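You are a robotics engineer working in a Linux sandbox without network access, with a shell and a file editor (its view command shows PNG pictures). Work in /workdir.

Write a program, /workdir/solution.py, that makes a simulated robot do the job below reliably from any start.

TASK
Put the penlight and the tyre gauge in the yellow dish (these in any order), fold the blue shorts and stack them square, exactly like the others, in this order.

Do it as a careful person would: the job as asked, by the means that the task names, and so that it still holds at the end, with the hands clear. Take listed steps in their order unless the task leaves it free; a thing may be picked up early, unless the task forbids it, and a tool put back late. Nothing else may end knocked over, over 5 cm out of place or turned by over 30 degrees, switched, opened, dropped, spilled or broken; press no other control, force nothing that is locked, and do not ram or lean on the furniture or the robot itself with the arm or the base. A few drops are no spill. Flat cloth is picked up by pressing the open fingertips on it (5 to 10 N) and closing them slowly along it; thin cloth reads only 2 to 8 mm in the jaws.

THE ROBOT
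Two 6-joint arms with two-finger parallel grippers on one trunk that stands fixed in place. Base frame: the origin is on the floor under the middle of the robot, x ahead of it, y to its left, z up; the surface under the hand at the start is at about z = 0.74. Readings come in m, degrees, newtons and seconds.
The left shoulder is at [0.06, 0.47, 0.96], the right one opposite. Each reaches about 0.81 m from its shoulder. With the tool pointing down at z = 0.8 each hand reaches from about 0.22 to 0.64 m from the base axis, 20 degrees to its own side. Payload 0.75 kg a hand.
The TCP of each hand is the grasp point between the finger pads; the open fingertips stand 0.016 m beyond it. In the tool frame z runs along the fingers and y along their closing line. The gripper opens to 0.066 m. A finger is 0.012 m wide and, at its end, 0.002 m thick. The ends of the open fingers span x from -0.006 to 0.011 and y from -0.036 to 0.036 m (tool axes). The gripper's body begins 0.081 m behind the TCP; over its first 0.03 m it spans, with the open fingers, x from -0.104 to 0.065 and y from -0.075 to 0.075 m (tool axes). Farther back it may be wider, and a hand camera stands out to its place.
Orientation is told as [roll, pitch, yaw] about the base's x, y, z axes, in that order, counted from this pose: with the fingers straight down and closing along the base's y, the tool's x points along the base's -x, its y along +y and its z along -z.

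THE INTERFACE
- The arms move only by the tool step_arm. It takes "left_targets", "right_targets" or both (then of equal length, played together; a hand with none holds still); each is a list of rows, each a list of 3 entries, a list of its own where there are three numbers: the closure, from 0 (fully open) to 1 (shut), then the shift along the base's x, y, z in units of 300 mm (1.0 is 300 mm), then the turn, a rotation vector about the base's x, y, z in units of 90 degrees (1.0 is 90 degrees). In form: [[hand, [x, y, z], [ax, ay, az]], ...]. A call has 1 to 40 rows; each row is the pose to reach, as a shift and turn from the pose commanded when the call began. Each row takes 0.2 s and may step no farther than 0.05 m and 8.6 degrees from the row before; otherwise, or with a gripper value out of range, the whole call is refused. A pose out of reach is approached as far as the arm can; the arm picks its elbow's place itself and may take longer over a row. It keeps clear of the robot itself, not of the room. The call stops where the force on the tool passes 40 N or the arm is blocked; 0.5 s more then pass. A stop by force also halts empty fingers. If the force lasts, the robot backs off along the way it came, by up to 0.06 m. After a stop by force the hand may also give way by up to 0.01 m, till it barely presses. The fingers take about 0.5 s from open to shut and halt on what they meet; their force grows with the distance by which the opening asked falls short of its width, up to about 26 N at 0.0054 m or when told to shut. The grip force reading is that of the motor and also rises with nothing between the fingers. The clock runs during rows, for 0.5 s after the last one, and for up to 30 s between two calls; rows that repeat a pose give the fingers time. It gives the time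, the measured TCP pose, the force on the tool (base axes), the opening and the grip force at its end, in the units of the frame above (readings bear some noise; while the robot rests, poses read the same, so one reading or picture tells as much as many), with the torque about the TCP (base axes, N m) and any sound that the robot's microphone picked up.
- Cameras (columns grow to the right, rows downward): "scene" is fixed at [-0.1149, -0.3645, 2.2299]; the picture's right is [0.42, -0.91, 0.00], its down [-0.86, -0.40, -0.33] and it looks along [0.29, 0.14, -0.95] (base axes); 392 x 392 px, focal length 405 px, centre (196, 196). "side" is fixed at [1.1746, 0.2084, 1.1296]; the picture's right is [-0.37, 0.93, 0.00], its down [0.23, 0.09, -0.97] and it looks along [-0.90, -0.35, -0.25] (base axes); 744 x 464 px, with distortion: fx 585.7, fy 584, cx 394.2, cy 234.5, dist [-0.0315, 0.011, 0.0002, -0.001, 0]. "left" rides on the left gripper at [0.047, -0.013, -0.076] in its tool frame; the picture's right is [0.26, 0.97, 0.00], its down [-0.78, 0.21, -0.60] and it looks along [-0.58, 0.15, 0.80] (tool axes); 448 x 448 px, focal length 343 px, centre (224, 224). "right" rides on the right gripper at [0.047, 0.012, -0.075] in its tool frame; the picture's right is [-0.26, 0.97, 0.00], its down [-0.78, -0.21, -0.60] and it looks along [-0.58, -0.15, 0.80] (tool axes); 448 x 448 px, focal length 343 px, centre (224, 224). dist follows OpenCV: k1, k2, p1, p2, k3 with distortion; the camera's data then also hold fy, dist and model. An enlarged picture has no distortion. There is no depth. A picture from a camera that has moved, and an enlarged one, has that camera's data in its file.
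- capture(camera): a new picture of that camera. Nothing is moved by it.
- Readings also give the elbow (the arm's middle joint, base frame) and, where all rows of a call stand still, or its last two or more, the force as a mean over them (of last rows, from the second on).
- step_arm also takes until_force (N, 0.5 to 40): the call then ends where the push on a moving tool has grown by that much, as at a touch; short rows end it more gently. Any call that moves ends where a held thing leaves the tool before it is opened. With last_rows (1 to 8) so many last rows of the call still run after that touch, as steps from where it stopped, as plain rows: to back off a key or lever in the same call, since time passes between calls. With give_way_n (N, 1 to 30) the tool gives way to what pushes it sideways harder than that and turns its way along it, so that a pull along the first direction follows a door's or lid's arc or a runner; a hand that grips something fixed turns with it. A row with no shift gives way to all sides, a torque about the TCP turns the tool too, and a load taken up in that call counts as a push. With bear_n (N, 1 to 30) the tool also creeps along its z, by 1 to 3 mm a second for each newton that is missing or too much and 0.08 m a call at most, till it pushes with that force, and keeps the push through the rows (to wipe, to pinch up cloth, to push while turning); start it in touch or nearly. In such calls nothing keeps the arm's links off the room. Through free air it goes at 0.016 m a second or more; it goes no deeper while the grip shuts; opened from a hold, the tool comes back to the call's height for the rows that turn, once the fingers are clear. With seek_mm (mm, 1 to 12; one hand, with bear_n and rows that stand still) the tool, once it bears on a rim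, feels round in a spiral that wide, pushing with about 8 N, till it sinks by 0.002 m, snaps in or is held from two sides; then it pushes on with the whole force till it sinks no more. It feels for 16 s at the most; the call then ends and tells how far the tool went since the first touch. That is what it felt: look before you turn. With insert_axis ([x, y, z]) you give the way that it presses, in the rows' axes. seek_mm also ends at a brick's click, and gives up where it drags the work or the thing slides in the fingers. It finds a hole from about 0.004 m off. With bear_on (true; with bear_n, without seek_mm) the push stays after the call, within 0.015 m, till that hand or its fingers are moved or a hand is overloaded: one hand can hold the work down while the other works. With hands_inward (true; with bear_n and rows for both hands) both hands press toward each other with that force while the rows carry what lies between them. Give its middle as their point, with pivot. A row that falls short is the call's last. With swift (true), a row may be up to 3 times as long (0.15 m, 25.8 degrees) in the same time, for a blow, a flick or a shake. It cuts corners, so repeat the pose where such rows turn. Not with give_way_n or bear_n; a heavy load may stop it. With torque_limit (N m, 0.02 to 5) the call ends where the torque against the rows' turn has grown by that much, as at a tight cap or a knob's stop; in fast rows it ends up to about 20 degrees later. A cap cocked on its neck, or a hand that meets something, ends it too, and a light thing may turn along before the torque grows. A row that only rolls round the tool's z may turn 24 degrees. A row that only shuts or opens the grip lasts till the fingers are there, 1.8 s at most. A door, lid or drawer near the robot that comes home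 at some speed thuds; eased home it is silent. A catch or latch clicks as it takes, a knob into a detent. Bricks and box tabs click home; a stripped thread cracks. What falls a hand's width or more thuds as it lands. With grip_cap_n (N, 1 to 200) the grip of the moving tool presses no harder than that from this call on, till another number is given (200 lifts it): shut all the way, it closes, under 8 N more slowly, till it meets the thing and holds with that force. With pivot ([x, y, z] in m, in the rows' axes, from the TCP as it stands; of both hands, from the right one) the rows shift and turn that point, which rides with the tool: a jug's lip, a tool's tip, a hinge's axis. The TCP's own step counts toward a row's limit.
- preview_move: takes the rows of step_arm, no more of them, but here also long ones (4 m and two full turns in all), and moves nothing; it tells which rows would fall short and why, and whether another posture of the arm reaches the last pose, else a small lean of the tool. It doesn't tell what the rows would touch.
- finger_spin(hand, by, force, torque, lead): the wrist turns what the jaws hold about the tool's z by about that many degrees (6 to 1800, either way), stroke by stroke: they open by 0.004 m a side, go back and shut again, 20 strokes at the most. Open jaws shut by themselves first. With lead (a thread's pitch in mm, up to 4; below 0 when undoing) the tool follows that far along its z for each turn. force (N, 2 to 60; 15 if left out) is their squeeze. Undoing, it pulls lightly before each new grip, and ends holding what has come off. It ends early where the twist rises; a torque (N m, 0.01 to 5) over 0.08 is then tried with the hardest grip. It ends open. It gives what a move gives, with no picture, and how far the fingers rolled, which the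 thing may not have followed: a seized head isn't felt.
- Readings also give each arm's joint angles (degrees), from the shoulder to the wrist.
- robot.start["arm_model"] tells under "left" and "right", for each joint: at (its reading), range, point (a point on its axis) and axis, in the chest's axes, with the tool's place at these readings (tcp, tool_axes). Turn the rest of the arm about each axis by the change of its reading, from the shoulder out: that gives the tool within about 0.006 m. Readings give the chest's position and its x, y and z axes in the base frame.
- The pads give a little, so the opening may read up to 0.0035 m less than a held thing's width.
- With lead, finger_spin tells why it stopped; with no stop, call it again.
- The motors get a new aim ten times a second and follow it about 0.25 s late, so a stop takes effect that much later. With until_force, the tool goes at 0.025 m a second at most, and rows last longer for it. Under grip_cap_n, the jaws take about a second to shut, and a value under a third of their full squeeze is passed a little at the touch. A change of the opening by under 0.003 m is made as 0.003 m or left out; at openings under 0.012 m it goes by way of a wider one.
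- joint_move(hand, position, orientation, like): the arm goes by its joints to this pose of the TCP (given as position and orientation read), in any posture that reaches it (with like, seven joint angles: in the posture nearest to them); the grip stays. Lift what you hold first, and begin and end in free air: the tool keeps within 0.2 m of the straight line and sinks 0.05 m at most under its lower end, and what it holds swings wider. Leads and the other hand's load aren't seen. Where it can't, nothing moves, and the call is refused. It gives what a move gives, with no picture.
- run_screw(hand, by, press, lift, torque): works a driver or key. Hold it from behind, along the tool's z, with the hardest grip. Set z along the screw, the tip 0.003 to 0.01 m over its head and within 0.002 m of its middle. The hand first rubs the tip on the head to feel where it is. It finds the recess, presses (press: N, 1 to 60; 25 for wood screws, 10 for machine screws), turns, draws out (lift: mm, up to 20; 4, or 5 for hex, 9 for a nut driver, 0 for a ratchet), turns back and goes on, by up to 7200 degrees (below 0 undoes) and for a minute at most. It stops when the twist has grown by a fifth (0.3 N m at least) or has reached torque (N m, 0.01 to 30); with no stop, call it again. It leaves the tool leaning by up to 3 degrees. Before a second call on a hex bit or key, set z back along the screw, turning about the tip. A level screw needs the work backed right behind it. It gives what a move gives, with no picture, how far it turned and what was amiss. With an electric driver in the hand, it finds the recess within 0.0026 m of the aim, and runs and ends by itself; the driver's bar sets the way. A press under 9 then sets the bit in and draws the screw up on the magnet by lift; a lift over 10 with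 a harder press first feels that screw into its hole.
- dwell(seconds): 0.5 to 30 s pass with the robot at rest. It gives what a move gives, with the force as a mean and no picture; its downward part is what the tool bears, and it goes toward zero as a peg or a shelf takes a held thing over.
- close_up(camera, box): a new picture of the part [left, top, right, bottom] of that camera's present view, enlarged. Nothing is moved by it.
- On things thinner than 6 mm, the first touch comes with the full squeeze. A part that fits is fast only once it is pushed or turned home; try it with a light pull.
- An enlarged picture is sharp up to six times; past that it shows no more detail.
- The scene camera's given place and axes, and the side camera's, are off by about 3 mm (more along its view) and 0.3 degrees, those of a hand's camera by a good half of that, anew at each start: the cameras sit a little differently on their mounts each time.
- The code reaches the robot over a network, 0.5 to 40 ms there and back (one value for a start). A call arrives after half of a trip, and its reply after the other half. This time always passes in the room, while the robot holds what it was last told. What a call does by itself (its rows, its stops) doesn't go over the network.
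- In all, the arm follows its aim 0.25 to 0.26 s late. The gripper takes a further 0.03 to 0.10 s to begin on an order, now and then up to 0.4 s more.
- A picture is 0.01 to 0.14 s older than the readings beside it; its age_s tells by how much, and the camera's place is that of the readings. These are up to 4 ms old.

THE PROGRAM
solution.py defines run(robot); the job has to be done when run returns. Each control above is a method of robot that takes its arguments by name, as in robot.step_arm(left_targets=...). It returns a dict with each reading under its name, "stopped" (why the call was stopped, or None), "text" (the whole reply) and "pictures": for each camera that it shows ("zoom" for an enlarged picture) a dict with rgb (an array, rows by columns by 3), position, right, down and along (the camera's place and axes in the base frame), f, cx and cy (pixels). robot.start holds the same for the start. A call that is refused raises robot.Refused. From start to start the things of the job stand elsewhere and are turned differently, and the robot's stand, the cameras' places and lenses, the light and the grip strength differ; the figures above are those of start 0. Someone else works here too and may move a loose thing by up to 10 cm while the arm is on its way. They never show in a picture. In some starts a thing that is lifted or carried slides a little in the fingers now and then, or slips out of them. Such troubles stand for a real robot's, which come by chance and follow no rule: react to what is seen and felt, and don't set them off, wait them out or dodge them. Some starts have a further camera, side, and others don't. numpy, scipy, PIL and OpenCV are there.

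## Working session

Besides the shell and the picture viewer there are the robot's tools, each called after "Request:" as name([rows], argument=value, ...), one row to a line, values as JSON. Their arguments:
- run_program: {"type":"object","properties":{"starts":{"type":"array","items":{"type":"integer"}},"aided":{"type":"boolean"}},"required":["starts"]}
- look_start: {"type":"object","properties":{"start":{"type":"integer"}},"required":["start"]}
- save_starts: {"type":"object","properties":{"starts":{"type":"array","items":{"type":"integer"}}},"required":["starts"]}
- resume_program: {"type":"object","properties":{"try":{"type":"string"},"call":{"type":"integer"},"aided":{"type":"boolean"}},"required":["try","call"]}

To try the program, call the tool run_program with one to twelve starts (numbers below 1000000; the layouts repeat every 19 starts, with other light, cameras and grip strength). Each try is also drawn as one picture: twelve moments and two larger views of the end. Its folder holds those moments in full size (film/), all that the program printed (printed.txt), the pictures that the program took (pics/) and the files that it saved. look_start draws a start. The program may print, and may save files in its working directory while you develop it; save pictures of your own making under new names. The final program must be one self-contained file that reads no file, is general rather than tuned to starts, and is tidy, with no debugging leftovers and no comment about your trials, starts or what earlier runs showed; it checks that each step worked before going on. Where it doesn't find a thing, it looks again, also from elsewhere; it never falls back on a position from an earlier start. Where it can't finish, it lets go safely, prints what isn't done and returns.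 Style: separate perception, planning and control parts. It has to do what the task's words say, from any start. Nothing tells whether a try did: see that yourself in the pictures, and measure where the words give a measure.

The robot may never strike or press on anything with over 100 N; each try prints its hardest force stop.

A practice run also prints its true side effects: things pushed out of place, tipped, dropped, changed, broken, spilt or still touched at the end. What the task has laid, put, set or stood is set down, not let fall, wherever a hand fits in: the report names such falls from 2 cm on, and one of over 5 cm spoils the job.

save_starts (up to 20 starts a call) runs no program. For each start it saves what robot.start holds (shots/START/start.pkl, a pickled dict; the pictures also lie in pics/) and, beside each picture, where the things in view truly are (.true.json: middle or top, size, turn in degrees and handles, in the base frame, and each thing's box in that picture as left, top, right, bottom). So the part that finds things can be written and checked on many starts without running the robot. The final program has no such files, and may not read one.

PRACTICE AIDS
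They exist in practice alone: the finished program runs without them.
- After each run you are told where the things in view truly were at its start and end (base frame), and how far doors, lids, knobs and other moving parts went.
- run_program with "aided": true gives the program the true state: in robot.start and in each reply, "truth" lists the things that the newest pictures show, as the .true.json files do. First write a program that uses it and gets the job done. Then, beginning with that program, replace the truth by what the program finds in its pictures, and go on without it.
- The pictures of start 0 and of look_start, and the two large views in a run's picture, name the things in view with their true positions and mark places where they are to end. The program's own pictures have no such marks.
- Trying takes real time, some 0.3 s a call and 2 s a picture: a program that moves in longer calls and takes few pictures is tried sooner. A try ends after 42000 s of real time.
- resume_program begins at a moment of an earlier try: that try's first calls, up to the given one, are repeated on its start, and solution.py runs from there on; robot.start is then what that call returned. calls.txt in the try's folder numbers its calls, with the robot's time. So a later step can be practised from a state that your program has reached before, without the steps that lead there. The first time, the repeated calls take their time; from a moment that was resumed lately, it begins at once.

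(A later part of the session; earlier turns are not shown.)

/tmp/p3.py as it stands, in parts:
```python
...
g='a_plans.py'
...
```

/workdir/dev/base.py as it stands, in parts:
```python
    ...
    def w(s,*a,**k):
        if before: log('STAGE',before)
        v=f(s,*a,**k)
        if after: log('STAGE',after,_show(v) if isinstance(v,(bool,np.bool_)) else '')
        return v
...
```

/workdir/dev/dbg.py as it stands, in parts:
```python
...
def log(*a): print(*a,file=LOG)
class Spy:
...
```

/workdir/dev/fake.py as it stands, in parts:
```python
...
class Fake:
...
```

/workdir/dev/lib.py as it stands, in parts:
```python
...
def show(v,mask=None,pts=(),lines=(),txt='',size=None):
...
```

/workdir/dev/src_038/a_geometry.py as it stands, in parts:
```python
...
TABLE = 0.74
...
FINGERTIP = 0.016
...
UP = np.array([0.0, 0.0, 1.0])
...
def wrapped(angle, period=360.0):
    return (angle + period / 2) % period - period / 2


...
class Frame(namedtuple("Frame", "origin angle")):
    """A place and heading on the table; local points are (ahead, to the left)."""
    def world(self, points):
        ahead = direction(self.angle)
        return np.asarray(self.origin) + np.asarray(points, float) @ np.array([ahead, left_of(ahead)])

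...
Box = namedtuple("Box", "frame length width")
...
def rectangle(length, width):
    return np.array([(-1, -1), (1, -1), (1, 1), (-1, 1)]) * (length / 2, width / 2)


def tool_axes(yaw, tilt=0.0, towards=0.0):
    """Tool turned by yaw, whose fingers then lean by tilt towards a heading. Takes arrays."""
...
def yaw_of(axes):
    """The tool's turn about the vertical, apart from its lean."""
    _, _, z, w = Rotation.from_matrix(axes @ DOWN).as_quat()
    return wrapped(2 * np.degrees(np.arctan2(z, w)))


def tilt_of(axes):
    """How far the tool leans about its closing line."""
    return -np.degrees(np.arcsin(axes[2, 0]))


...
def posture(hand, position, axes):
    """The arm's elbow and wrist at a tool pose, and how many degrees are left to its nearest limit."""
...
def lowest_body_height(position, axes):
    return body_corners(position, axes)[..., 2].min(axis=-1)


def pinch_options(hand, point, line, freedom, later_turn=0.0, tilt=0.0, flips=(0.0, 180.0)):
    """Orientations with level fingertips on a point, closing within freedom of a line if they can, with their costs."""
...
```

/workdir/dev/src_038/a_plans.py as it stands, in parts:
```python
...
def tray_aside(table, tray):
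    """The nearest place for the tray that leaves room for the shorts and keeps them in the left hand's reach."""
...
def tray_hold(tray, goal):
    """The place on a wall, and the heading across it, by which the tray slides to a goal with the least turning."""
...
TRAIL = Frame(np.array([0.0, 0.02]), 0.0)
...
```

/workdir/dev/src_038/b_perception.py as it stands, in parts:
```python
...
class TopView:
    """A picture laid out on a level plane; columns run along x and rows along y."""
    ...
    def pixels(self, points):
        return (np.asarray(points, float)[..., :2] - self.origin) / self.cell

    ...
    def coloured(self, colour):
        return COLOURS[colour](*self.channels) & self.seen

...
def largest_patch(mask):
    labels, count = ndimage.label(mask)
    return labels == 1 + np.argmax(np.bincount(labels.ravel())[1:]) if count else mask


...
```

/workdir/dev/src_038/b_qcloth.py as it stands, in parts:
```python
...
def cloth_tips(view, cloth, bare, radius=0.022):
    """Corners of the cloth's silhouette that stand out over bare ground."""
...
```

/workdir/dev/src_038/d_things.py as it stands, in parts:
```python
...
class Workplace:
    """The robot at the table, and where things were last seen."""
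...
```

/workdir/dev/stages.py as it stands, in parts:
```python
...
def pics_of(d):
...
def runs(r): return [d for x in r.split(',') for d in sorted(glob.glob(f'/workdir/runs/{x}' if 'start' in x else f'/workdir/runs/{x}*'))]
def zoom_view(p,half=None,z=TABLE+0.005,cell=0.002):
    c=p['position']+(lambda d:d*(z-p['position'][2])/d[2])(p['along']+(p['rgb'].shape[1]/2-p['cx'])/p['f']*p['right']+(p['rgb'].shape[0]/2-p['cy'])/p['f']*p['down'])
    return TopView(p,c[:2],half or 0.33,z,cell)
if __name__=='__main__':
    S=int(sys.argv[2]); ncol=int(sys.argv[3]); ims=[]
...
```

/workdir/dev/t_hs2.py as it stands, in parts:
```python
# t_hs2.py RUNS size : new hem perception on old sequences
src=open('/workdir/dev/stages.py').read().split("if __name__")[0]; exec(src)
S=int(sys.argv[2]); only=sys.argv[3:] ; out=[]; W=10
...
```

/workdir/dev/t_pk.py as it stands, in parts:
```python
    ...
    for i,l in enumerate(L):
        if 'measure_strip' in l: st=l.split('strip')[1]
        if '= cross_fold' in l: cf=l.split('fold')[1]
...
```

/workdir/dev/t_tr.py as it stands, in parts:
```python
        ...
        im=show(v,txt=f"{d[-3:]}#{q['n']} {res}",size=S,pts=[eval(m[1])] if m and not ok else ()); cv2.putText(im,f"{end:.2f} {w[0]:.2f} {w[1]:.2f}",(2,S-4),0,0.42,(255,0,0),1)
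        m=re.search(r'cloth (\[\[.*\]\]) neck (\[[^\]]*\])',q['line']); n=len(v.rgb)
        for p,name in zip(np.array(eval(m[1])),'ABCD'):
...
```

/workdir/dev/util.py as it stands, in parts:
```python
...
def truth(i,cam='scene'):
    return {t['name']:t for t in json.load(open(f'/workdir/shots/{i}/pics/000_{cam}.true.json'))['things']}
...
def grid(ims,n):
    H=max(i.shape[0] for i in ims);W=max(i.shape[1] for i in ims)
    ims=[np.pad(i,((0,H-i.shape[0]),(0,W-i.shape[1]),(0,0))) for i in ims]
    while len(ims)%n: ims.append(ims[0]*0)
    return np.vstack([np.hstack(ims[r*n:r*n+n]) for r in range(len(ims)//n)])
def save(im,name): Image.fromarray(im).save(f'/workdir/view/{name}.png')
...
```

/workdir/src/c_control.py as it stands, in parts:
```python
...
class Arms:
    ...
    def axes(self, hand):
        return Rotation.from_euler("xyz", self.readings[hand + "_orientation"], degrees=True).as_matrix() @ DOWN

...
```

```bash
cd /workdir && grep -n "STAGE\|SETBACK" runs/038_start255/log.txt | cut -c1-120; grep -n -A45 "= cross_fold" runs/038_start255/log.txt | cut -c1-250 | head -70
```

```text
135:STAGE room
169:STAGE corner
180:STAGE tail
200:STAGE trail
223:STAGE trail
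234:STAGE drawin
242:STAGE ends
265:STAGE ended True
266:STAGE hung 
267:STAGE lay
274:STAGE flat
371:STAGE line 
382:STAGE halved 
417:STAGE packed
421:SETBACK the shorts are not folded neatly
422:STAGE corner
423:STAGE retake
448:STAGE retaken 
449:STAGE tail
480:STAGE trail
503:STAGE trail
512:STAGE drawin
520:STAGE ends
386:   = cross_fold (0.258, 0.073)
387-#308 [431.8 rt3839] hover<take_cross_fold | l [0.352 0.01  0.808] e[-1  6 -2] F[-2  3  1] o0.0658 g0 y-10 t36 | r [ 0.55  -0.037  0.817] e[-2 -5  6] F[-2 -3  2] o0.0659 g0 y16 t27
388-#309 [433.5 rt3855] press<pinch | l [ 0.357 -0.001  0.764] e[ 3 -1 16] F[-3  5 17] o0.0655 g0 y-9 t38 | r [ 0.553 -0.032  0.759] e[ 0 -3 17] F[-2 -3  6] o0.0659 g0 y16 t28
389-#310 [434.3 rt3868] _bear<press | r [ 0.557 -0.029  0.758] e[ 3 -1 31] F[-4 -3 15] o0.066 g0 y17 t30
390-#311 [435.0 rt3880] _bear<press | l [ 0.358 -0.002  0.763] e[ 3 -2 19] F[-3  6 18] o0.0655 g0 y-9 t38 | r [ 0.56  -0.027  0.758] e[ 6  1 38] F[-5 -6 18] o0.066 g0 y17 t30
391-#312 [437.2 rt3911] _roll_level<press | l [0.353 0.003 0.764] e[ 1 -3 19] F[-3  6 18] o0.066 g0 y-10 t38 | r [ 0.559 -0.026  0.759] e[ 5  2 38] F[-6 -6 19] o0.066 g0 y17 t30
392-#313 [439.5 rt3946] _roll_level<press | l [0.356 0.004 0.763] e[ 4 -2 18] F[-3  5 18] o0.066 g1 y-9 t38 | r [ 0.559 -0.026  0.759] e[ 5  2 38] F[-7 -6 19] o0.066 g0 y17 t30
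393-#314 [441.7 rt3977] _roll_level<press | l [0.353 0.006 0.763] e[ 3 -1 18] F[-4  6 18] o0.0657 g0 y-9 t38 | r [ 0.555 -0.031  0.758] e[ 5  1 37] F[-6 -5 18] o0.066 g0 y17 t30
394-#315 [447.2 rt4093] shut<pinch | l [0.354 0.002 0.764] e[ 4 -5 19] F[ 0  1 16] o0.0077 g12 y-9 t38 | r [ 0.555 -0.027  0.758] e[ 6  5 37] F[ 1  1 16] o0.0085 g23 y16 t31
395-#316 [449.4 rt4182] shut<pinch | l [0.355 0.003 0.765] e[ 5 -5 20] F[1 0 3] o0.0117 g0 y-10 t38
396-    joints left [68.4, 45.6, 0.0, 87.7, -56.9, 37.8, 102.6]
397-    >> left hand OOR: row 1 (row 1: the arm can't take that pose from this posture; short by 0.0 m and 3.0 degrees)
398-#317 [450.7 rt4231] shut<pinch | l [0.355 0.003 0.765] e[ 5 -5 20] F[ 1 -1  2] o0.007 g13 y-9 t38
399-#318 [451.7 rt4269] shut<pinch | l [0.355 0.002 0.765] e[ 5 -5 20] F[ 0 -1  2] o0.0113 g0 y-9 t38
400-#319 [453.1 rt4328] shut<pinch | l [0.356 0.003 0.765] e[ 6 -4 20] F[1 1 1] o0.0068 g14 y-9 t38
401-#320 [454.7 rt4390] pinch<take_cross_fold | l [0.351 0.011 0.801] e[ -4   8 -24] F[ 1 -1 -2] o0.0066 g14 y-10 t37 | r [ 0.545 -0.034  0.792] e[-10  -7 -26] F[-1 -1 -3] o0.0068 g20 y17 t25
402-#321 [455.4 rt4407] stretch<stretch | l [0.35  0.014 0.808] e[  6   9 -17] F[ 8 -4 -2] o0.0066 g14 y-9 t38 | r [ 0.553 -0.025  0.813] e[-14   4  -5] F[-11  -4  -1] o0.0068 g19 y17 t26
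403-#322 [456.2 rt4431] stretch<stretch | l [0.349 0.019 0.812] e[ 16  12 -13] F[14 -5 -2] o0.0066 g14 y-8 t39 | r [ 0.554 -0.015  0.815] e[-25  17  -3] F[-19  -4  -1] o0.0069 g20 y18 t26
404-#323 [456.9 rt4459] stretch<stretch | l [0.347 0.02  0.812] e[ 11  13 -13] F[10 -2 -3] o0.0066 g14 y-8 t39 | r [ 0.553 -0.019  0.806] e[-22  12 -12] F[-4  6  0] o0.0068 g20 y18 t25
405-   = span 0.23917703180838903 0.21
406-#324 [457.7 rt4487] tug<pinch | l [0.352 0.009 0.822] e[-4  6 -3] F[-1  4  0] o0.0065 g14 y-9 t38 | r [ 0.549 -0.033  0.799] e[ -7  -6 -19] F[ 6  7 -1] o0.0068 g19 y16 t25
407-#325 [458.6 rt4521] tighten<tug | l [0.352 0.008 0.822] e[-4  5 -2] F[-1  3  1] o0.0065 g13 y-9 t38
408-#326 [463.0 rt4662] fold_across<fold | l [0.547 0.087 1.073] e[-2 -1 -7] F[-6  3 -4] o0.0064 g13 y-88 t36 | r [ 0.552 -0.111  1.066] e[  3   4 -14] F[ 0  0 -4] o0.0066 g19 y-63 t28
409-#327 [464.0 rt4692] stretch<stretch | l [0.546 0.089 1.054] e[ -2 -11 -26] F[ 7 -8  2] o0.0064 g14 y-89 t35 | r [ 0.548 -0.115  1.061] e[ -1  11 -18] F[7 9 1] o0.0067 g19 y-63 t28
410-#328 [464.8 rt4710] stretch<stretch | l [0.547 0.09  1.061] e[ -1  -6 -20] F[-2 -2 -2] o0.0064 g14 y-89 t35 | r [ 0.548 -0.115  1.062] e[ -1   7 -18] F[ 0  2 -4] o0.0066 g19 y-63 t28
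411-   = span 0.26 0.205
412-#329 [467.2 rt4784] lay<fold_across | l [0.698 0.105 1.066] e[-4 -8 -9] F[-3  0  0] o0.0063 g14 y-90 t63 | r [ 0.701 -0.09   1.071] e[-2  2 -4] F[-5 -3 -2] o0.0066 g18 y-64 t69
413-#330 [471.8 rt4943] lay<fold_across | l [0.353 0.109 0.771] e[ 0 -4  1] F[ 4 -8  7] o0.0066 g14 y-88 t4 | r [ 0.351 -0.092  0.778] e[-2  0  8] F[5 9 2] o0.0068 g20 y-64 t1
414-#331 [474.2 rt5024] set_aside<stack | l [0.372 0.337 0.768] e[-2 -3 -2] F[ 3 -6  5] o0.0065 g14 y-83 t4 | r [0.388 0.135 0.777] e[-4 -4  7] F[-2 -3  1] o0.0063 g18 y-59 t34
415-#332 [476.1 rt5071] release<set_aside | r [0.386 0.136 0.778] e[-6 -3  8] F[-2 -4  1] o0.0453 g0 y-58 t34
416-#333 [477.1 rt5102] withdraw<release | r [0.37  0.104 0.824] e[ -5  -5 -15] F[ 3  5 -1] o0.0453 g0 y-58 t33
417-STAGE packed
418-#334 [483.2 rt5317] park<look_at_shorts | r [ 0.11  -0.731  1.012] e[ 0 -1 12] F[ 1 -3  1] o0.0453 g0 y-45 t2
419-#335 close_up scene cloth [[0.539, 0.181, 0.744], [0.495, 0.094, 0.755], [0.57, 0.222, 0.785], [0.61, 0.227, 0.752]] neck [0.569, 0.382, 0.765] open 0.27 top 0.796
420-   = measure_pack (Box(F([0.465 0.238] 10.0) 0.287x0.284), 0.009)
421-SETBACK the shorts are not folded neatly
422-STAGE corner
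423-STAGE retake
424-#336 [484.1 rt5348] leave_lying<take_corner_from_table | l [0.371 0.34  0.768] e[-3  0 -2] F[ 2 -2  3] o0.0065 g14 y-82 t4
425-#337 [490.1 rt5479] release<leave_lying | l [0.371 0.339 0.768] e[-3  0 -2] F[0 0 1] o0.0454 g0 y-83 t4
426-#338 [491.1 rt5492] withdraw<release | l [0.369 0.34  0.84 ] e[ -5   1 -10] F[ 0  0 -2] o0.0455 g0 y-82 t4
427-#339 [495.8 rt5496] park<leave_lying | l [0.11  0.73  0.994] e[ 0  0 -6] F[ 1  1 -2] o0.0455 g0 y45 t3
428-#340 close_up scene cloth [[0.539, 0.181, 0.744], [0.495, 0.094, 0.755], [0.571, 0.222, 0.785], [0.611, 0.227, 0.752]] neck [0.57, 0.382, 0.763] open 0.27 top 0.795
429-   = outermost_tip ([0.609, 0.235], [-0.851, 0.525], 0.6426427)
430-#341 [500.7 rt5500] hover<take_corner_from_table | l [0.589 0.249 0.808] e[-5  3 -2] F[-3  2  1] o0.0365 g0 y96 t4
431-#342 capture left
```

```bash
cd /workdir && cat > dev/t_fp.py <<'E'
src=open('/workdir/dev/stages.py').read().split("if __name__")[0]; exec(src)
ims=[]; S=int(sys.argv[2])
for r in sys.argv[1].split(','):
  for d in runs(r):
    seen=False
    for q in pics_of(d):
        if q['cam']!='zoom': continue
        if q['stage']=='halved' and 'measure_strip' in q['next']: st=q
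        if q['stage']=='packed' and 'measure_pack' in q['next']:
            for qq,h in ((st,0.28),(q,0.2)):
                p=pic(qq['file']); c=zoom_view(p).centre+((0,0) if qq is st else (0,-0.02)); v=TopView(p,c,h,TABLE+0.01,0.001); im=show(v,size=S,txt=f"{d[-3:]} #{qq['n']}")
                m=re.search(r'cloth (\[\[.*\]\]) neck (\[[^\]]*\])',qq['line']); C=np.array(eval(m[1])); n=len(v.rgb); k=S/n
                for c,name in zip(C,'ABCD'):
                    pp=tuple(int(round(k*(n-0.5-u))) for u in v.pixels(c)[::-1]); cv2.putText(im,name,(pp[0]-4,pp[1]+4),0,0.45,(255,255,0),1)
                ims.append(im)
save(grid(ims,4),'a')
E
python3 dev/t_fp.py 038_start249,038_start255,037_start236,038_start251,038_start263,038_start259 380
```

```text
(no output)
```

View /workdir/view/a.png

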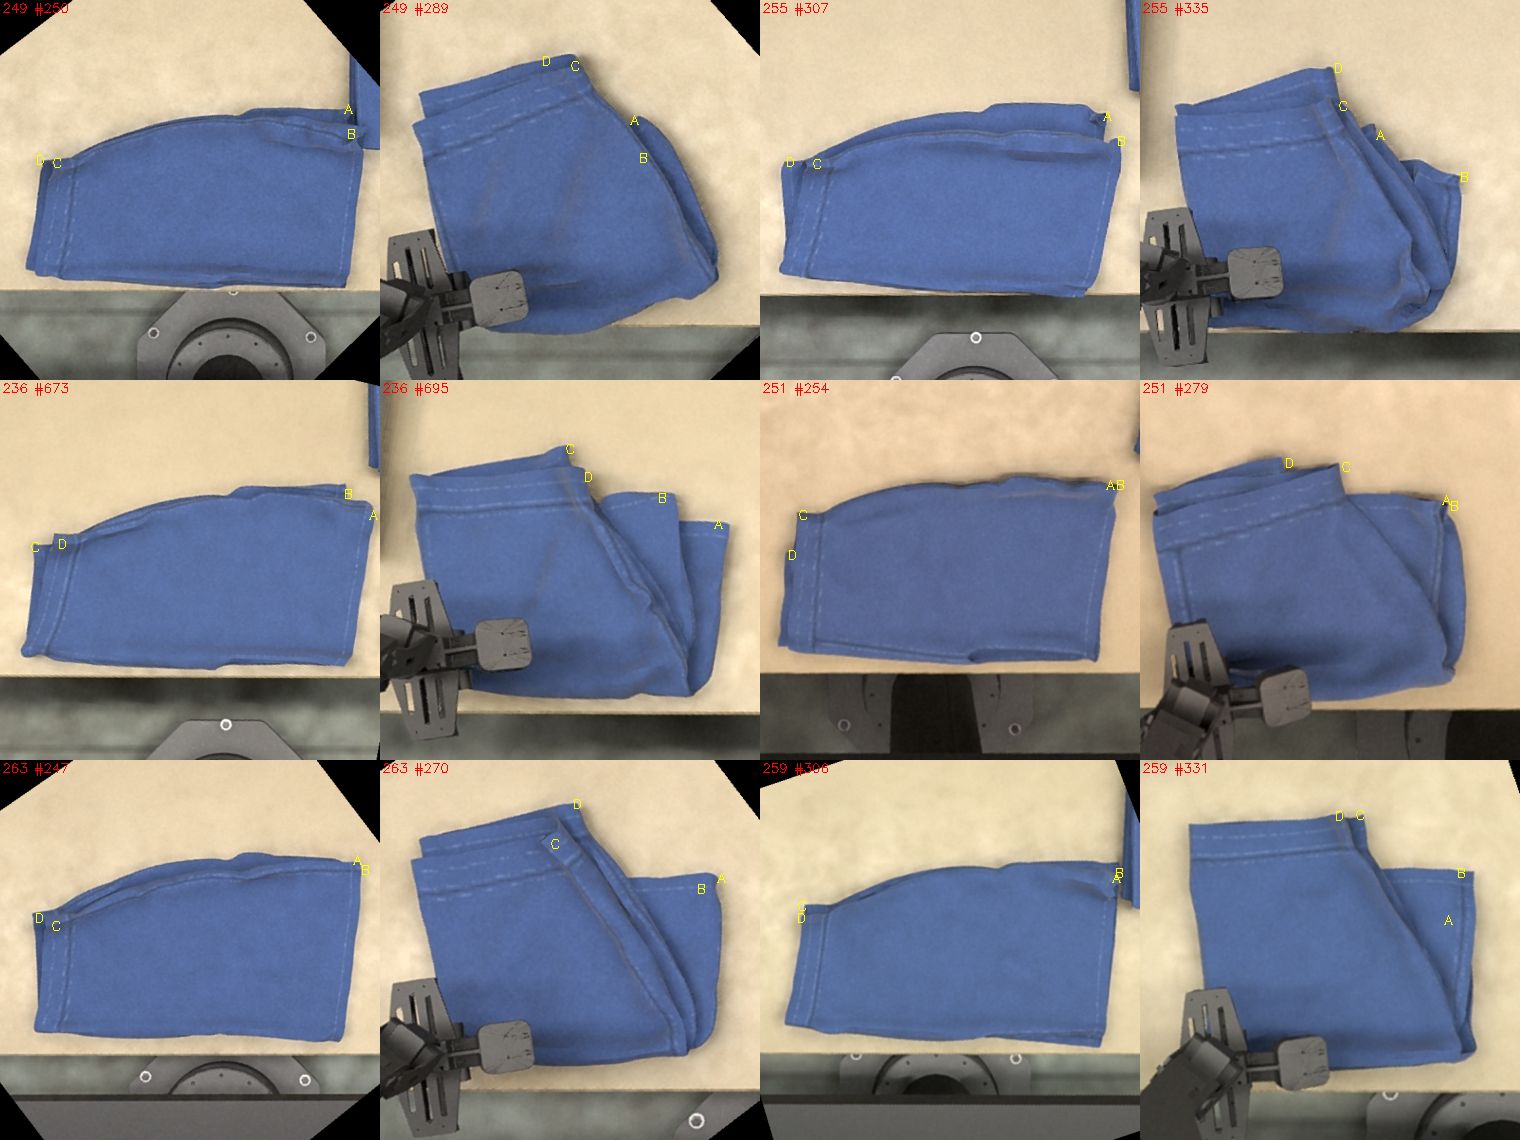

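```bash
cd /workdir && cat > /tmp/t1.py <<'E'
exec(open('/workdir/src/a_geometry.py').read())
def opts(hand,point,line,rise=-0.035,tm=48):
    turns, flips, tilts = (grid.ravel() for grid in np.meshgrid(np.arange(-60,61,2.0),(0,180),np.arange(-tm,tm+1,2.0)))
    yaws=line-90+turns+flips; axes=tool_axes(yaws,tilts,yaws); tcp=point-FINGERTIP*axes[...,2]
    slack=np.min([posture(hand,tcp+r*UP,axes).slack for r in (rise,0.07)],axis=0)
    ok=(slack>1)&(lowest_body_height(tcp,axes)>point[2]+0.012)
    ok2=ok&(np.abs(posture(hand,tcp,axes).roll+90)<165)
    out=[]
    for o in (ok,ok2):
        if not o.any(): out.append(None); continue
        i=np.where(o)[0][np.argmin(np.abs(turns[o])+0.01*np.abs(tilts[o]))]; out.append((int(turns[i]),int(flips[i]),int(tilts[i])))
    return out
for x in (0.47,0.52,0.555,0.57):
    for y in (-0.03,-0.06,-0.09):
        p=np.array([x,y,0.747]); a,c=pinch_options('right',p,80,60,-90); b=a[np.argmin(c)]
        print(x,y,'now',round(wrapped(yaw_of(b)+10,180)),round(yaw_of(b)),round(tilt_of(b)),'min',opts('right',p,80),opts('right',p,80,-0.02,60))
E
python3 /tmp/t1.py
```

```text
0.47 -0.03 now 0 -10 20 min [(0, 0, 8), (0, 0, 8)] [(0, 0, 4), (0, 0, 4)]
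0.47 -0.06 now 0 -10 4 min [(0, 0, 0), (0, 0, 0)] [(0, 0, 0), (0, 0, 0)]
0.47 -0.09 now 0 -10 0 min [(0, 0, 0), (0, 0, 0)] [(0, 0, 0), (0, 0, 0)]
0.52 -0.03 now 10 0 28 min [(0, 0, 30), (0, 180, -30)] [(0, 0, 26), (0, 0, 26)]
0.52 -0.06 now 0 -10 24 min [(0, 0, 14), (0, 0, 14)] [(0, 0, 12), (0, 0, 12)]
0.52 -0.09 now 0 -10 12 min [(0, 0, 4), (0, 0, 4)] [(0, 0, 2), (0, 0, 2)]
0.555 -0.03 now 15 5 36 min [(8, 0, 40), (10, 0, 36)] [(4, 0, 44), (6, 0, 36)]
0.555 -0.06 now 5 -5 32 min [(0, 0, 30), (0, 0, 30)] [(0, 0, 26), (0, 0, 26)]
0.555 -0.09 now 0 -10 24 min [(0, 0, 16), (0, 0, 16)] [(0, 0, 14), (0, 0, 14)]
0.57 -0.03 now 20 10 40 min [(12, 0, 44), (14, 0, 40)] [(8, 0, 46), (10, 0, 40)]
0.57 -0.06 now 10 0 36 min [(2, 0, 38), (2, 180, -38)] [(0, 0, 34), (0, 0, 34)]
0.57 -0.09 now 0 -10 32 min [(0, 0, 22), (0, 0, 22)] [(0, 0, 20), (0, 0, 20)]
```

```bash
cd /workdir && grep -n "STAGE\|SETBACK\|= waistband\|= trails\|= trailing\|= span" runs/038_start247/log.txt | cut -c1-140; cat dev/t_tr.py; python3 dev/t_tr.py 038_start247
```

```text
159:STAGE room
182:STAGE corner
194:STAGE tail
212:STAGE trail
217:   = span 0.6 0.613
221:   = trails_broadly False
222:   = trailing_corner ([0.316, 0.213], [0.973, -0.23], 0.67082685)
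234:STAGE trail
237:   = span 0.6 0.611
241:   = trails_broadly True
242:STAGE drawin
249:   = waistband_ends None
250:STAGE ends
251:STAGE ended False
252:STAGE retake
262:STAGE retaken 
263:STAGE tail
289:STAGE trail
291:   = span 0.6 0.704
295:   = trails_broadly False
296:   = trailing_corner ([0.34, -0.136], [0.432, -0.902], 0.6864275)
306:STAGE trail
314:   = span 0.6 0.621
318:   = trails_broadly False
319:   = trailing_corner ([0.34, -0.214], [0.969, -0.248], 0.5460218)
324:STAGE tail
340:STAGE trail
347:   = span 0.6 0.621
351:   = trails_broadly False
352:   = trailing_corner None
356:STAGE tail
367:STAGE trail
370:   = span 0.6 0.607
374:   = trails_broadly False
375:   = trailing_corner ([0.384, -0.241], [0.879, 0.476], 0.65834635)
384:STAGE trail
386:   = span 0.6 0.604
390:   = trails_broadly True
391:STAGE drawin
398:   = waistband_ends None
399:STAGE ends
400:STAGE ended False
401:STAGE retake
411:STAGE retaken 
412:STAGE tail
441:STAGE trail
446:   = span 0.6 0.549
450:STAGE tail
465:STAGE trail
472:   = span 0.6 0.602
476:   = trails_broadly False
477:   = trailing_corner None
481:SETBACK the waistband is not found
482:STAGE corner
483:STAGE tail
494:STAGE trail
498:   = span 0.6 0.617
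502:   = trails_broadly True
503:STAGE drawin
510:   = waistband_ends None
511:STAGE ends
512:STAGE ended False
513:STAGE retake
523:STAGE retaken 
524:STAGE tail
src=open('/workdir/dev/stages.py').read().split("if __name__")[0]; exec(src)
S=150; R=[]
for d in runs(sys.argv[1]):
    P=[q for q in pics_of(d) if q['cam']=='zoom']; L=open(d+'/log.txt').read().split('\n')
    for i,q in enumerate(P):
        if 'trails_broadly' not in q['next']: continue
        k=L.index(q['line']); ok='True' in q['next']
        res=next((l.split()[-1][0] for l in L[k:] if l.startswith('STAGE ended')),'?') if ok else '-'
        v=TopView(pic(q['file']),(0.5,0.02),0.33,TABLE+0.01,0.002); c=largest_patch(v.coloured('blue')&(abs(v.points[...,1]-0.02)<0.26))
        ahead,aside=np.moveaxis(TRAIL.local(v.points),-1,0); c=v.grown(c&(abs(aside)<0.24),-0.004); end=ahead[c].min()
        w=[v.area(c&(abs(ahead-end-o)<0.01))/0.02 for o in(0.03,0.06)]
        l=L[k+2]; m=re.search(r'\((\[[^\]]*\])',l)
        im=show(v,txt=f"{d[-3:]}#{q['n']} {res}",size=S,pts=[eval(m[1])] if m and not ok else ()); cv2.putText(im,f"{end:.2f} {w[0]:.2f} {w[1]:.2f}",(2,S-4),0,0.42,(255,0,0),1)
        m=re.search(r'cloth (\[\[.*\]\]) neck (\[[^\]]*\])',q['line']); n=len(v.rgb)
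        for p,name in zip(np.array(eval(m[1])),'ABCD'):
            pp=tuple(int(round(S/n*(n-0.5-u))) for u in v.pixels(p)[::-1]); cv2.putText(im,name,(min(max(pp[0]-4,0),S-10),min(max(pp[1]+4,22),S-2)),0,0.4,(255,255,0),1)
        R.append((res,d,q['n'],im))
R.sort(key=lambda r:r[:3]); save(grid([r[3] for r in R],12),'a')
```

```bash
cd /workdir && cat > dev/t_247.py <<'E'
src=open('/workdir/dev/stages.py').read().split("if __name__")[0]; exec(src)
S=int(sys.argv[2]); ims=[]
for d in runs(sys.argv[1]):
    for q in pics_of(d):
        if q['cam']!='zoom' or not ('trails_broadly' in q['next'] or 'waistband_ends' in q['next']): continue
        v=TopView(pic(q['file']),(0.5,0.02),0.36,TABLE+0.01,0.0015); im=show(v,txt=f"{d[-3:]}#{q['n']} {q['next'][5:32]}",size=S); n=len(v.rgb)
        m=re.search(r'cloth (\[\[.*\]\]) neck (\[[^\]]*\])',q['line'])
        for p,name in zip(np.array(eval(m[1])),'ABCD'):
            pp=tuple(int(round(S/n*(n-0.5-u))) for u in v.pixels(p)[::-1]); cv2.putText(im,name,(min(max(pp[0]-4,0),S-10),min(max(pp[1]+4,22),S-2)),0,0.4,(255,255,0),1)
        ims.append(im)
save(grid(ims,4),'a')
E
python3 dev/t_247.py 038_start247 340
```

```text
(no output)
```

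View /workdir/view/a.png

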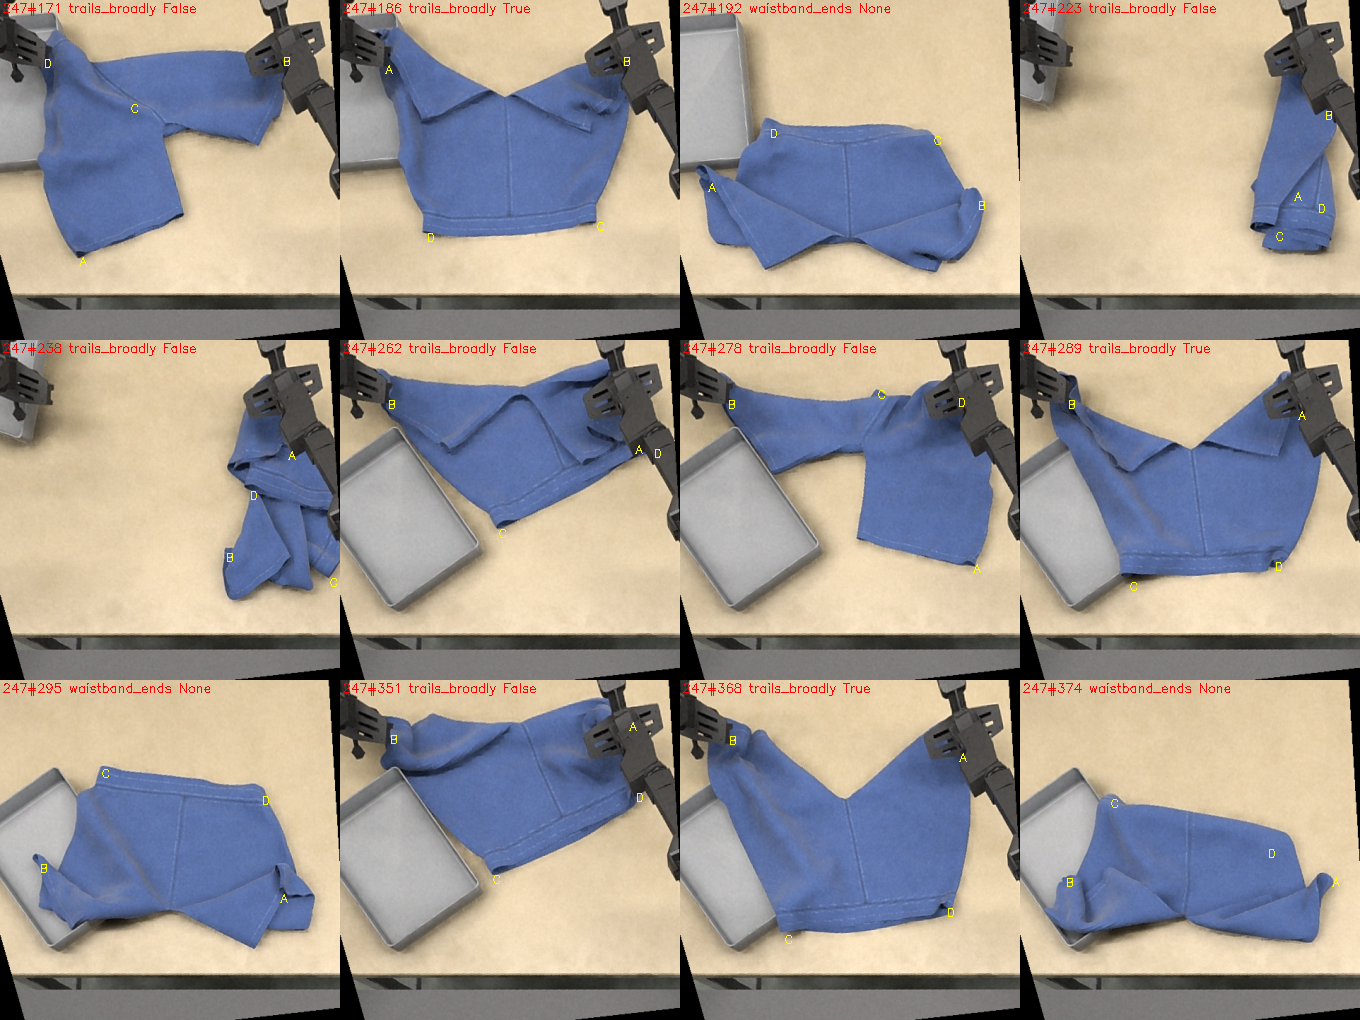

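```bash
cd /workdir && cat > dev/t_we.py <<'E'
src=open('/workdir/dev/stages.py').read().split("if __name__")[0]; exec(src)
for d in runs(sys.argv[1]):
    L=open(d+'/log.txt').read().split('\n')
    for q in pics_of(d):
        if q['cam']!='zoom' or 'waistband_ends' not in q['next']: continue
        v=TopView(pic(q['file']),TRAIL.world((0.5,0.02)),0.38,TABLE+0.01,0.0015); c=largest_patch(v.coloured('blue')&(v.points[...,1]>-0.24))
        C=np.array(eval(re.search(r'cloth (\[\[.*\]\]) neck',q['line'])[1]))[2:,:2]
        k=L.index(q['line']); res=next((l.split()[-1][0] for l in L[k:] if l.startswith('STAGE ended')),'?'); sp=next((l.split()[-1] for l in L[k:k+60] if 'span 0.395' in l),'')
        print(d[-3:],q['n'],'None' in q['next'] and 'NONE' or 'ok',res,sp,[(t.point.round(2).tolist(),round(float(t.sharpness),2),round(float(np.linalg.norm(C-t.point,axis=1).min()),3)) for t in cloth_tips(v,c,v.seen) if t.point[0]>0.47 and np.linalg.norm(C-t.point,axis=1).min()<0.07])
E
python3 dev/t_we.py 037; python3 dev/t_we.py 038
cat > dev/t_far.py <<'E'
exec(open('/workdir/dev/fake.py').read())
TR={2:(.665,.421,-2),4:(.6,.48,8),8:(.64,.48,0),13:(.645,.47,-6)}
for i in range(19):
    f=Fake(i); r=Spy(f); T=truth(i); w=Workplace(r)
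    t=T.get('grey laundry tray'); t=(*t['centre'][:2],t['yaw']) if t else TR[i]; tray=Box(Frame(np.array(t[:2]),t[2]),.3,.23); g=tray_aside(w.table,tray); c=g.world(rectangle(.3,.23))
    sys.stderr.write(f"{i} {np.round(w.table,3)} tray {t} aside {g.origin.round(3)} near-right corner {c[0].round(3)} ymin {c[:,1].min():.3f} ymax {c[:,1].max():.3f} hold {np.round(tray_hold(tray,g)[0],2)}\n")
E
FK=/tmp/fk python3 dev/t_far.py 2>&1 >/dev/null | tail -20
```

```text
228 165 ok T 0.363 [([0.57, -0.19], 0.66, 0.001), ([0.59, 0.17], 0.61, 0.019)]
230 185 ok T 0.361 [([0.65, -0.18], 0.67, 0.006), ([0.66, 0.18], 0.66, 0.016)]
230 257 ok T 0.374 [([0.69, -0.16], 0.69, 0.007), ([0.67, 0.22], 0.71, 0.008)]
230 474 ok T 0.353 [([0.66, -0.16], 0.69, 0.01), ([0.68, 0.18], 0.67, 0.001)]
230 557 ok T 0.356 [([0.54, -0.24], 0.65, 0.065), ([0.59, -0.2], 0.71, 0.005), ([0.6, -0.16], 0.54, 0.045), ([0.66, 0.16], 0.68, 0.002)]
230 632 ok T 0.354 [([0.67, -0.14], 0.67, 0.005), ([0.66, 0.21], 0.67, 0.006)]
234 183 ok T 0.374 [([0.61, -0.15], 0.64, 0.006), ([0.59, 0.21], 0.66, 0.007)]
234 321 NONE F  []
234 409 ok T 0.364 [([0.57, -0.17], 0.69, 0.006), ([0.59, 0.19], 0.68, 0.005), ([0.58, 0.2], 0.68, 0.008)]
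234 570 NONE F  [([0.5, 0.2], 0.68, 0.006)]
234 654 NONE F  []
234 690 NONE F  []
236 242 ok T 0.364 [([0.67, -0.13], 0.67, 0.003), ([0.65, 0.23], 0.72, 0.001)]
236 502 NONE F  []
236 541 ok F 0.405 [([0.54, -0.1], 0.66, 0.004), ([0.52, 0.28], 0.59, 0.062), ([0.49, 0.3], 0.64, 0.048)]
236 597 ok T 0.354 [([0.69, -0.17], 0.67, 0.004), ([0.7, 0.19], 0.71, 0.002)]
238 171 ok T 0.375 [([0.6, -0.16], 0.69, 0.004), ([0.59, 0.21], 0.69, 0.003), ([0.53, 0.22], 0.53, 0.063)]
238 322 ok T 0.365 [([0.66, -0.12], 0.66, 0.005), ([0.62, 0.25], 0.68, 0.002)]
239 206 ok T 0.31 [([0.6, -0.11], 0.63, 0.013), ([0.58, 0.17], 0.59, 0.014), ([0.58, 0.21], 0.73, 0.021)]
239 413 NONE F  [([0.56, -0.17], 0.54, 0.061), ([0.61, -0.1], 0.55, 0.052), ([0.62, -0.07], 0.53, 0.069), ([0.62, 0.21], 0.68, 0.015)]
239 504 ok T 0.364 [([0.54, -0.17], 0.53, 0.063), ([0.59, -0.16], 0.68, 0.013), ([0.6, -0.11], 0.56, 0.055), ([0.6, -0.11], 0.56, 0.056), ([0.6, 0.2], 0.67, 0.017)]
241 191 ok F 0.406 [([0.53, -0.24], 0.71, 0.026), ([0.6, 0.11], 0.67, 0.003)]
241 254 ok T 0.356 [([0.63, -0.18], 0.67, 0.006), ([0.64, 0.18], 0.7, 0.007)]
241 388 ok T 0.342 [([0.63, -0.17], 0.69, 0.007), ([0.65, 0.19], 0.7, 0.004)]
241 464 ok T 0.365 [([0.62, -0.17], 0.69, 0.009), ([0.64, 0.2], 0.71, 0.004)]
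241 587 NONE F  []
241 713 NONE F  [([0.53, -0.03], 0.7, 0.004), ([0.56, 0.17], 0.7, 0.006), ([0.51, 0.21], 0.54, 0.067)]
242 186 ok T 0.362 [([0.57, -0.2], 0.67, 0.006), ([0.6, 0.16], 0.69, 0.006)]
242 381 ok T 0.362 [([0.55, -0.16], 0.68, 0.007), ([0.58, 0.2], 0.73, 0.009)]
243 184 ok T 0.341 [([0.62, -0.15], 0.64, 0.007), ([0.6, 0.2], 0.7, 0.004)]
243 329 ok T 0.354 [([0.55, -0.2], 0.66, 0.004), ([0.59, 0.16], 0.71, 0.007)]
245 172 ok T 0.353 [([0.56, -0.2], 0.69, 0.007), ([0.6, 0.14], 0.58, 0.025), ([0.6, 0.16], 0.68, 0.007)]
245 313 ok T 0.36 [([0.59, -0.17], 0.6, 0.014), ([0.61, 0.17], 0.66, 0.007)]
245 493 ok T 0.345 [([0.6, -0.16], 0.7, 0.011), ([0.6, 0.19], 0.66, 0.002)]
246 185 ok T 0.359 [([0.62, -0.16], 0.67, 0.009), ([0.61, 0.2], 0.71, 0.009)]
247 192 NONE F  [([0.58, -0.14], 0.58, 0.028), ([0.61, 0.2], 0.68, 0.033)]
247 295 NONE F  [([0.63, -0.18], 0.59, 0.022), ([0.68, 0.16], 0.66, 0.013)]
247 374 NONE F  [([0.53, -0.19], 0.56, 0.051), ([0.62, 0.18], 0.59, 0.016), ([0.6, 0.21], 0.58, 0.031)]
248 238 ok T 0.357 [([0.5, -0.24], 0.76, 0.069), ([0.55, -0.19], 0.68, 0.004), ([0.59, 0.17], 0.68, 0.003)]
249 178 ok T 0.357 [([0.67, -0.14], 0.63, 0.005), ([0.65, 0.21], 0.67, 0.01)]
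249 380 ok ?  [([0.66, -0.12], 0.63, 0.009), ([0.64, 0.22], 0.66, 0.013)]
251 181 ok T 0.358 [([0.6, -0.16], 0.65, 0.008), ([0.6, 0.2], 0.67, 0.005)]
251 356 ok T 0.363 [([0.52, -0.19], 0.7, 0.009), ([0.58, 0.17], 0.67, 0.002)]
252 204 ok T 0.359 [([0.58, -0.16], 0.67, 0.005), ([0.57, 0.2], 0.67, 0.006), ([0.57, 0.2], 0.67, 0.004)]
252 328 ok T 0.362 [([0.57, -0.17], 0.7, 0.008), ([0.58, 0.16], 0.55, 0.044), ([0.57, 0.2], 0.67, 0.008)]
254 204 NONE F  [([0.59, 0.22], 0.65, 0.007)]
254 240 ok T 0.354 [([0.55, -0.16], 0.67, 0.007), ([0.56, 0.2], 0.66, 0.004)]
255 184 ok T 0.361 [([0.65, -0.17], 0.68, 0.012), ([0.65, 0.2], 0.69, 0.008)]
255 409 ok ?  [([0.66, -0.17], 0.65, 0.01), ([0.65, 0.19], 0.61, 0.02)]
256 188 ok T 0.355 [([0.61, -0.15], 0.68, 0.005), ([0.59, 0.2], 0.68, 0.006)]
259 232 ok T 0.359 [([0.6, -0.11], 0.68, 0.006), ([0.52, 0.25], 0.66, 0.008)]
260 180 ok T 0.353 [([0.64, -0.14], 0.65, 0.013), ([0.64, 0.21], 0.65, 0.018)]
260 396 ok T 0.359 [([0.65, -0.16], 0.67, 0.014), ([0.65, 0.2], 0.62, 0.017)]
263 177 ok T 0.362 [([0.56, -0.19], 0.7, 0.007), ([0.6, 0.11], 0.53, 0.045), ([0.59, 0.17], 0.67, 0.011)]
265 187 ok T 0.36 [([0.62, -0.15], 0.66, 0.005), ([0.61, 0.21], 0.76, 0.004)]
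0 [ 0.237  0.472 -0.928  0.262] tray (0.542, 0.109, -1.0) aside [0.682 0.339] near-right corner [0.53  0.227] ymin 0.221 ymax 0.457 hold [0.02 0.12]
1 [ 0.189  0.816 -0.604  0.26 ] tray (0.534, 0.51, -3.0) aside [0.534 0.55 ] near-right corner [0.378 0.443] ymin 0.427 ymax 0.673 hold [0.   0.12]
2 [ 0.333  0.772 -0.556  0.358] tray (0.665, 0.421, -2.0) aside [0.665 0.551] near-right corner [0.511 0.441] ymin 0.431 ymax 0.671 hold [0.   0.12]
3 [ 0.177  0.604 -0.816  0.26 ] tray (0.509, 0.257, 10.0) aside [0.739 0.437] near-right corner [0.611 0.298] ymin 0.298 ymax 0.576 hold [-0.15 -0.07]
4 [ 0.285  0.708 -0.72   0.31 ] tray (0.6, 0.48, 8) aside [0.6  0.56] near-right corner [0.467 0.425] ymin 0.425 ymax 0.695 hold [0.02 0.12]
5 [ 0.181  0.716 -0.68   0.26 ] tray (0.489, 0.472, 1.0) aside [0.489 0.552] near-right corner [0.341 0.434] ymin 0.434 ymax 0.670 hold [0.   0.12]
6 [ 0.185  0.596 -0.82   0.26 ] tray (0.485, 0.27, 1.0) aside [0.745 0.41 ] near-right corner [0.597 0.292] ymin 0.292 ymax 0.528 hold [-0.15 -0.07]
7 [ 0.281  0.616 -0.816  0.306] tray (0.621, 0.298, -12.0) aside [0.781 0.408] near-right corner [0.61  0.327] ymin 0.264 ymax 0.552 hold [-0.15 -0.07]
8 [ 0.333  0.764 -0.66   0.358] tray (0.64, 0.48, 0) aside [0.64 0.55] near-right corner [0.49  0.435] ymin 0.435 ymax 0.665 hold [0.   0.12]
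9 [ 0.177  0.696 -0.72   0.26 ] tray (0.497, 0.476, -9.0) aside [0.557 0.546] near-right corner [0.391 0.456] ymin 0.409 ymax 0.683 hold [0.06 0.12]
10 [ 0.285  0.608 -0.82   0.31 ] tray (0.579, 0.371, -7.0) aside [0.779 0.401] near-right corner [0.616 0.305] ymin 0.269 ymax 0.533 hold [-0.15 -0.05]
11 [ 0.181  0.548 -0.86   0.26 ] tray (0.516, 0.306, -9.0) aside [0.726 0.396] near-right corner [0.56  0.306] ymin 0.259 ymax 0.533 hold [-0.15 -0.07]
12 [ 0.233  0.66  -0.772  0.26 ] tray (0.577, 0.402, -14.0) aside [0.767 0.442] near-right corner [0.594 0.367] ymin 0.294 ymax 0.590 hold [-0.15 -0.07]
13 [ 0.329  0.76  -0.66   0.354] tray (0.645, 0.47, -6) aside [0.645 0.55 ] near-right corner [0.484 0.451] ymin 0.420 ymax 0.680 hold [-0.02  0.12]
14 [ 0.233  0.564 -0.864  0.26 ] tray (0.498, 0.209, 19.0) aside [0.688 0.389] near-right corner [0.584 0.231] ymin 0.231 ymax 0.547 hold [-0.15 -0.07]
15 [ 0.285  0.716 -0.712  0.31 ] tray (0.614, 0.466, 1.0) aside [0.614 0.546] near-right corner [0.466 0.428] ymin 0.428 ymax 0.664 hold [0.   0.12]
16 [ 0.249  0.66  -0.768  0.274] tray (0.566, 0.334, 23.0) aside [0.746 0.464] near-right corner [0.653 0.3  ] ymin 0.300 ymax 0.628 hold [-0.15 -0.03]
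17 [ 0.229  0.556 -0.812  0.26 ] tray (0.56, 0.226, 2.0) aside [0.74  0.416] near-right corner [0.594 0.296] ymin 0.296 ymax 0.536 hold [-0.15 -0.07]
18 [ 0.185  0.504 -0.92   0.26 ] tray (0.469, 0.269, -6.0) aside [0.689 0.359] near-right corner [0.528 0.26 ] ymin 0.229 ymax 0.489 hold [-0.15 -0.07]
```

```bash
cd /workdir && python3 dev/t_att.py 038_start252 300; cp view/a.png /tmp/a1.png; python3 dev/t_att.py 038_start260 300; python3 - <<'E'
import cv2,numpy as np
a=cv2.imread('/tmp/a1.png'); b=cv2.imread('/workdir/view/a.png'); w=max(a.shape[1],b.shape[1])
p=lambda i:np.pad(i,((0,0),(0,w-i.shape[1]),(0,0)))
cv2.imwrite('/workdir/view/a.png',np.vstack([p(a),p(b)]))
E
```

```text
252 229 neck [0.646 0.078] CDx [0.657 0.654] hems [[0.282, 0.047], [0.29, 0.123]] W [('0.596', '0.0045')] H [('0.295', '0.106', '0.0035')] gaps 2 span ['0.426'] | (F([0.257 0.261] -87.5), 0.021) | None
252 352 neck [0.664 0.081] CDx [0.669 0.659] hems [[0.308, 0.041], [0.31, 0.143]] W [('0.621', '0.0048')] H [('0.328', '0.081', '0.0035')] gaps 3 span ['0.42'] | (F([0.267 0.234] -95.8), 0.004) |  2.0) 0.265x0.318), 0.010)
260 204 neck [0.648 0.073] CDx [0.661 0.664] hems [[0.36, 0.069], [0.366, 0.121]] W [('0.608', '0.0051')] H [('0.376', '0.08', '0.0026'), ('0.381', '0.086', '0.0026'), ('0.381', '0.082', '0.0026'), ('0.371', '0.084', '0.0042')] gaps 2 span ['0.422'] | (F([0.351 0.238] -91.9), 0.017) | None
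260 420 neck [0.67 0.09] CDx [0.68  0.657] hems [[0.386, 0.029], [0.364, 0.133]] W [] H [] gaps 0 span [] | None | None
```

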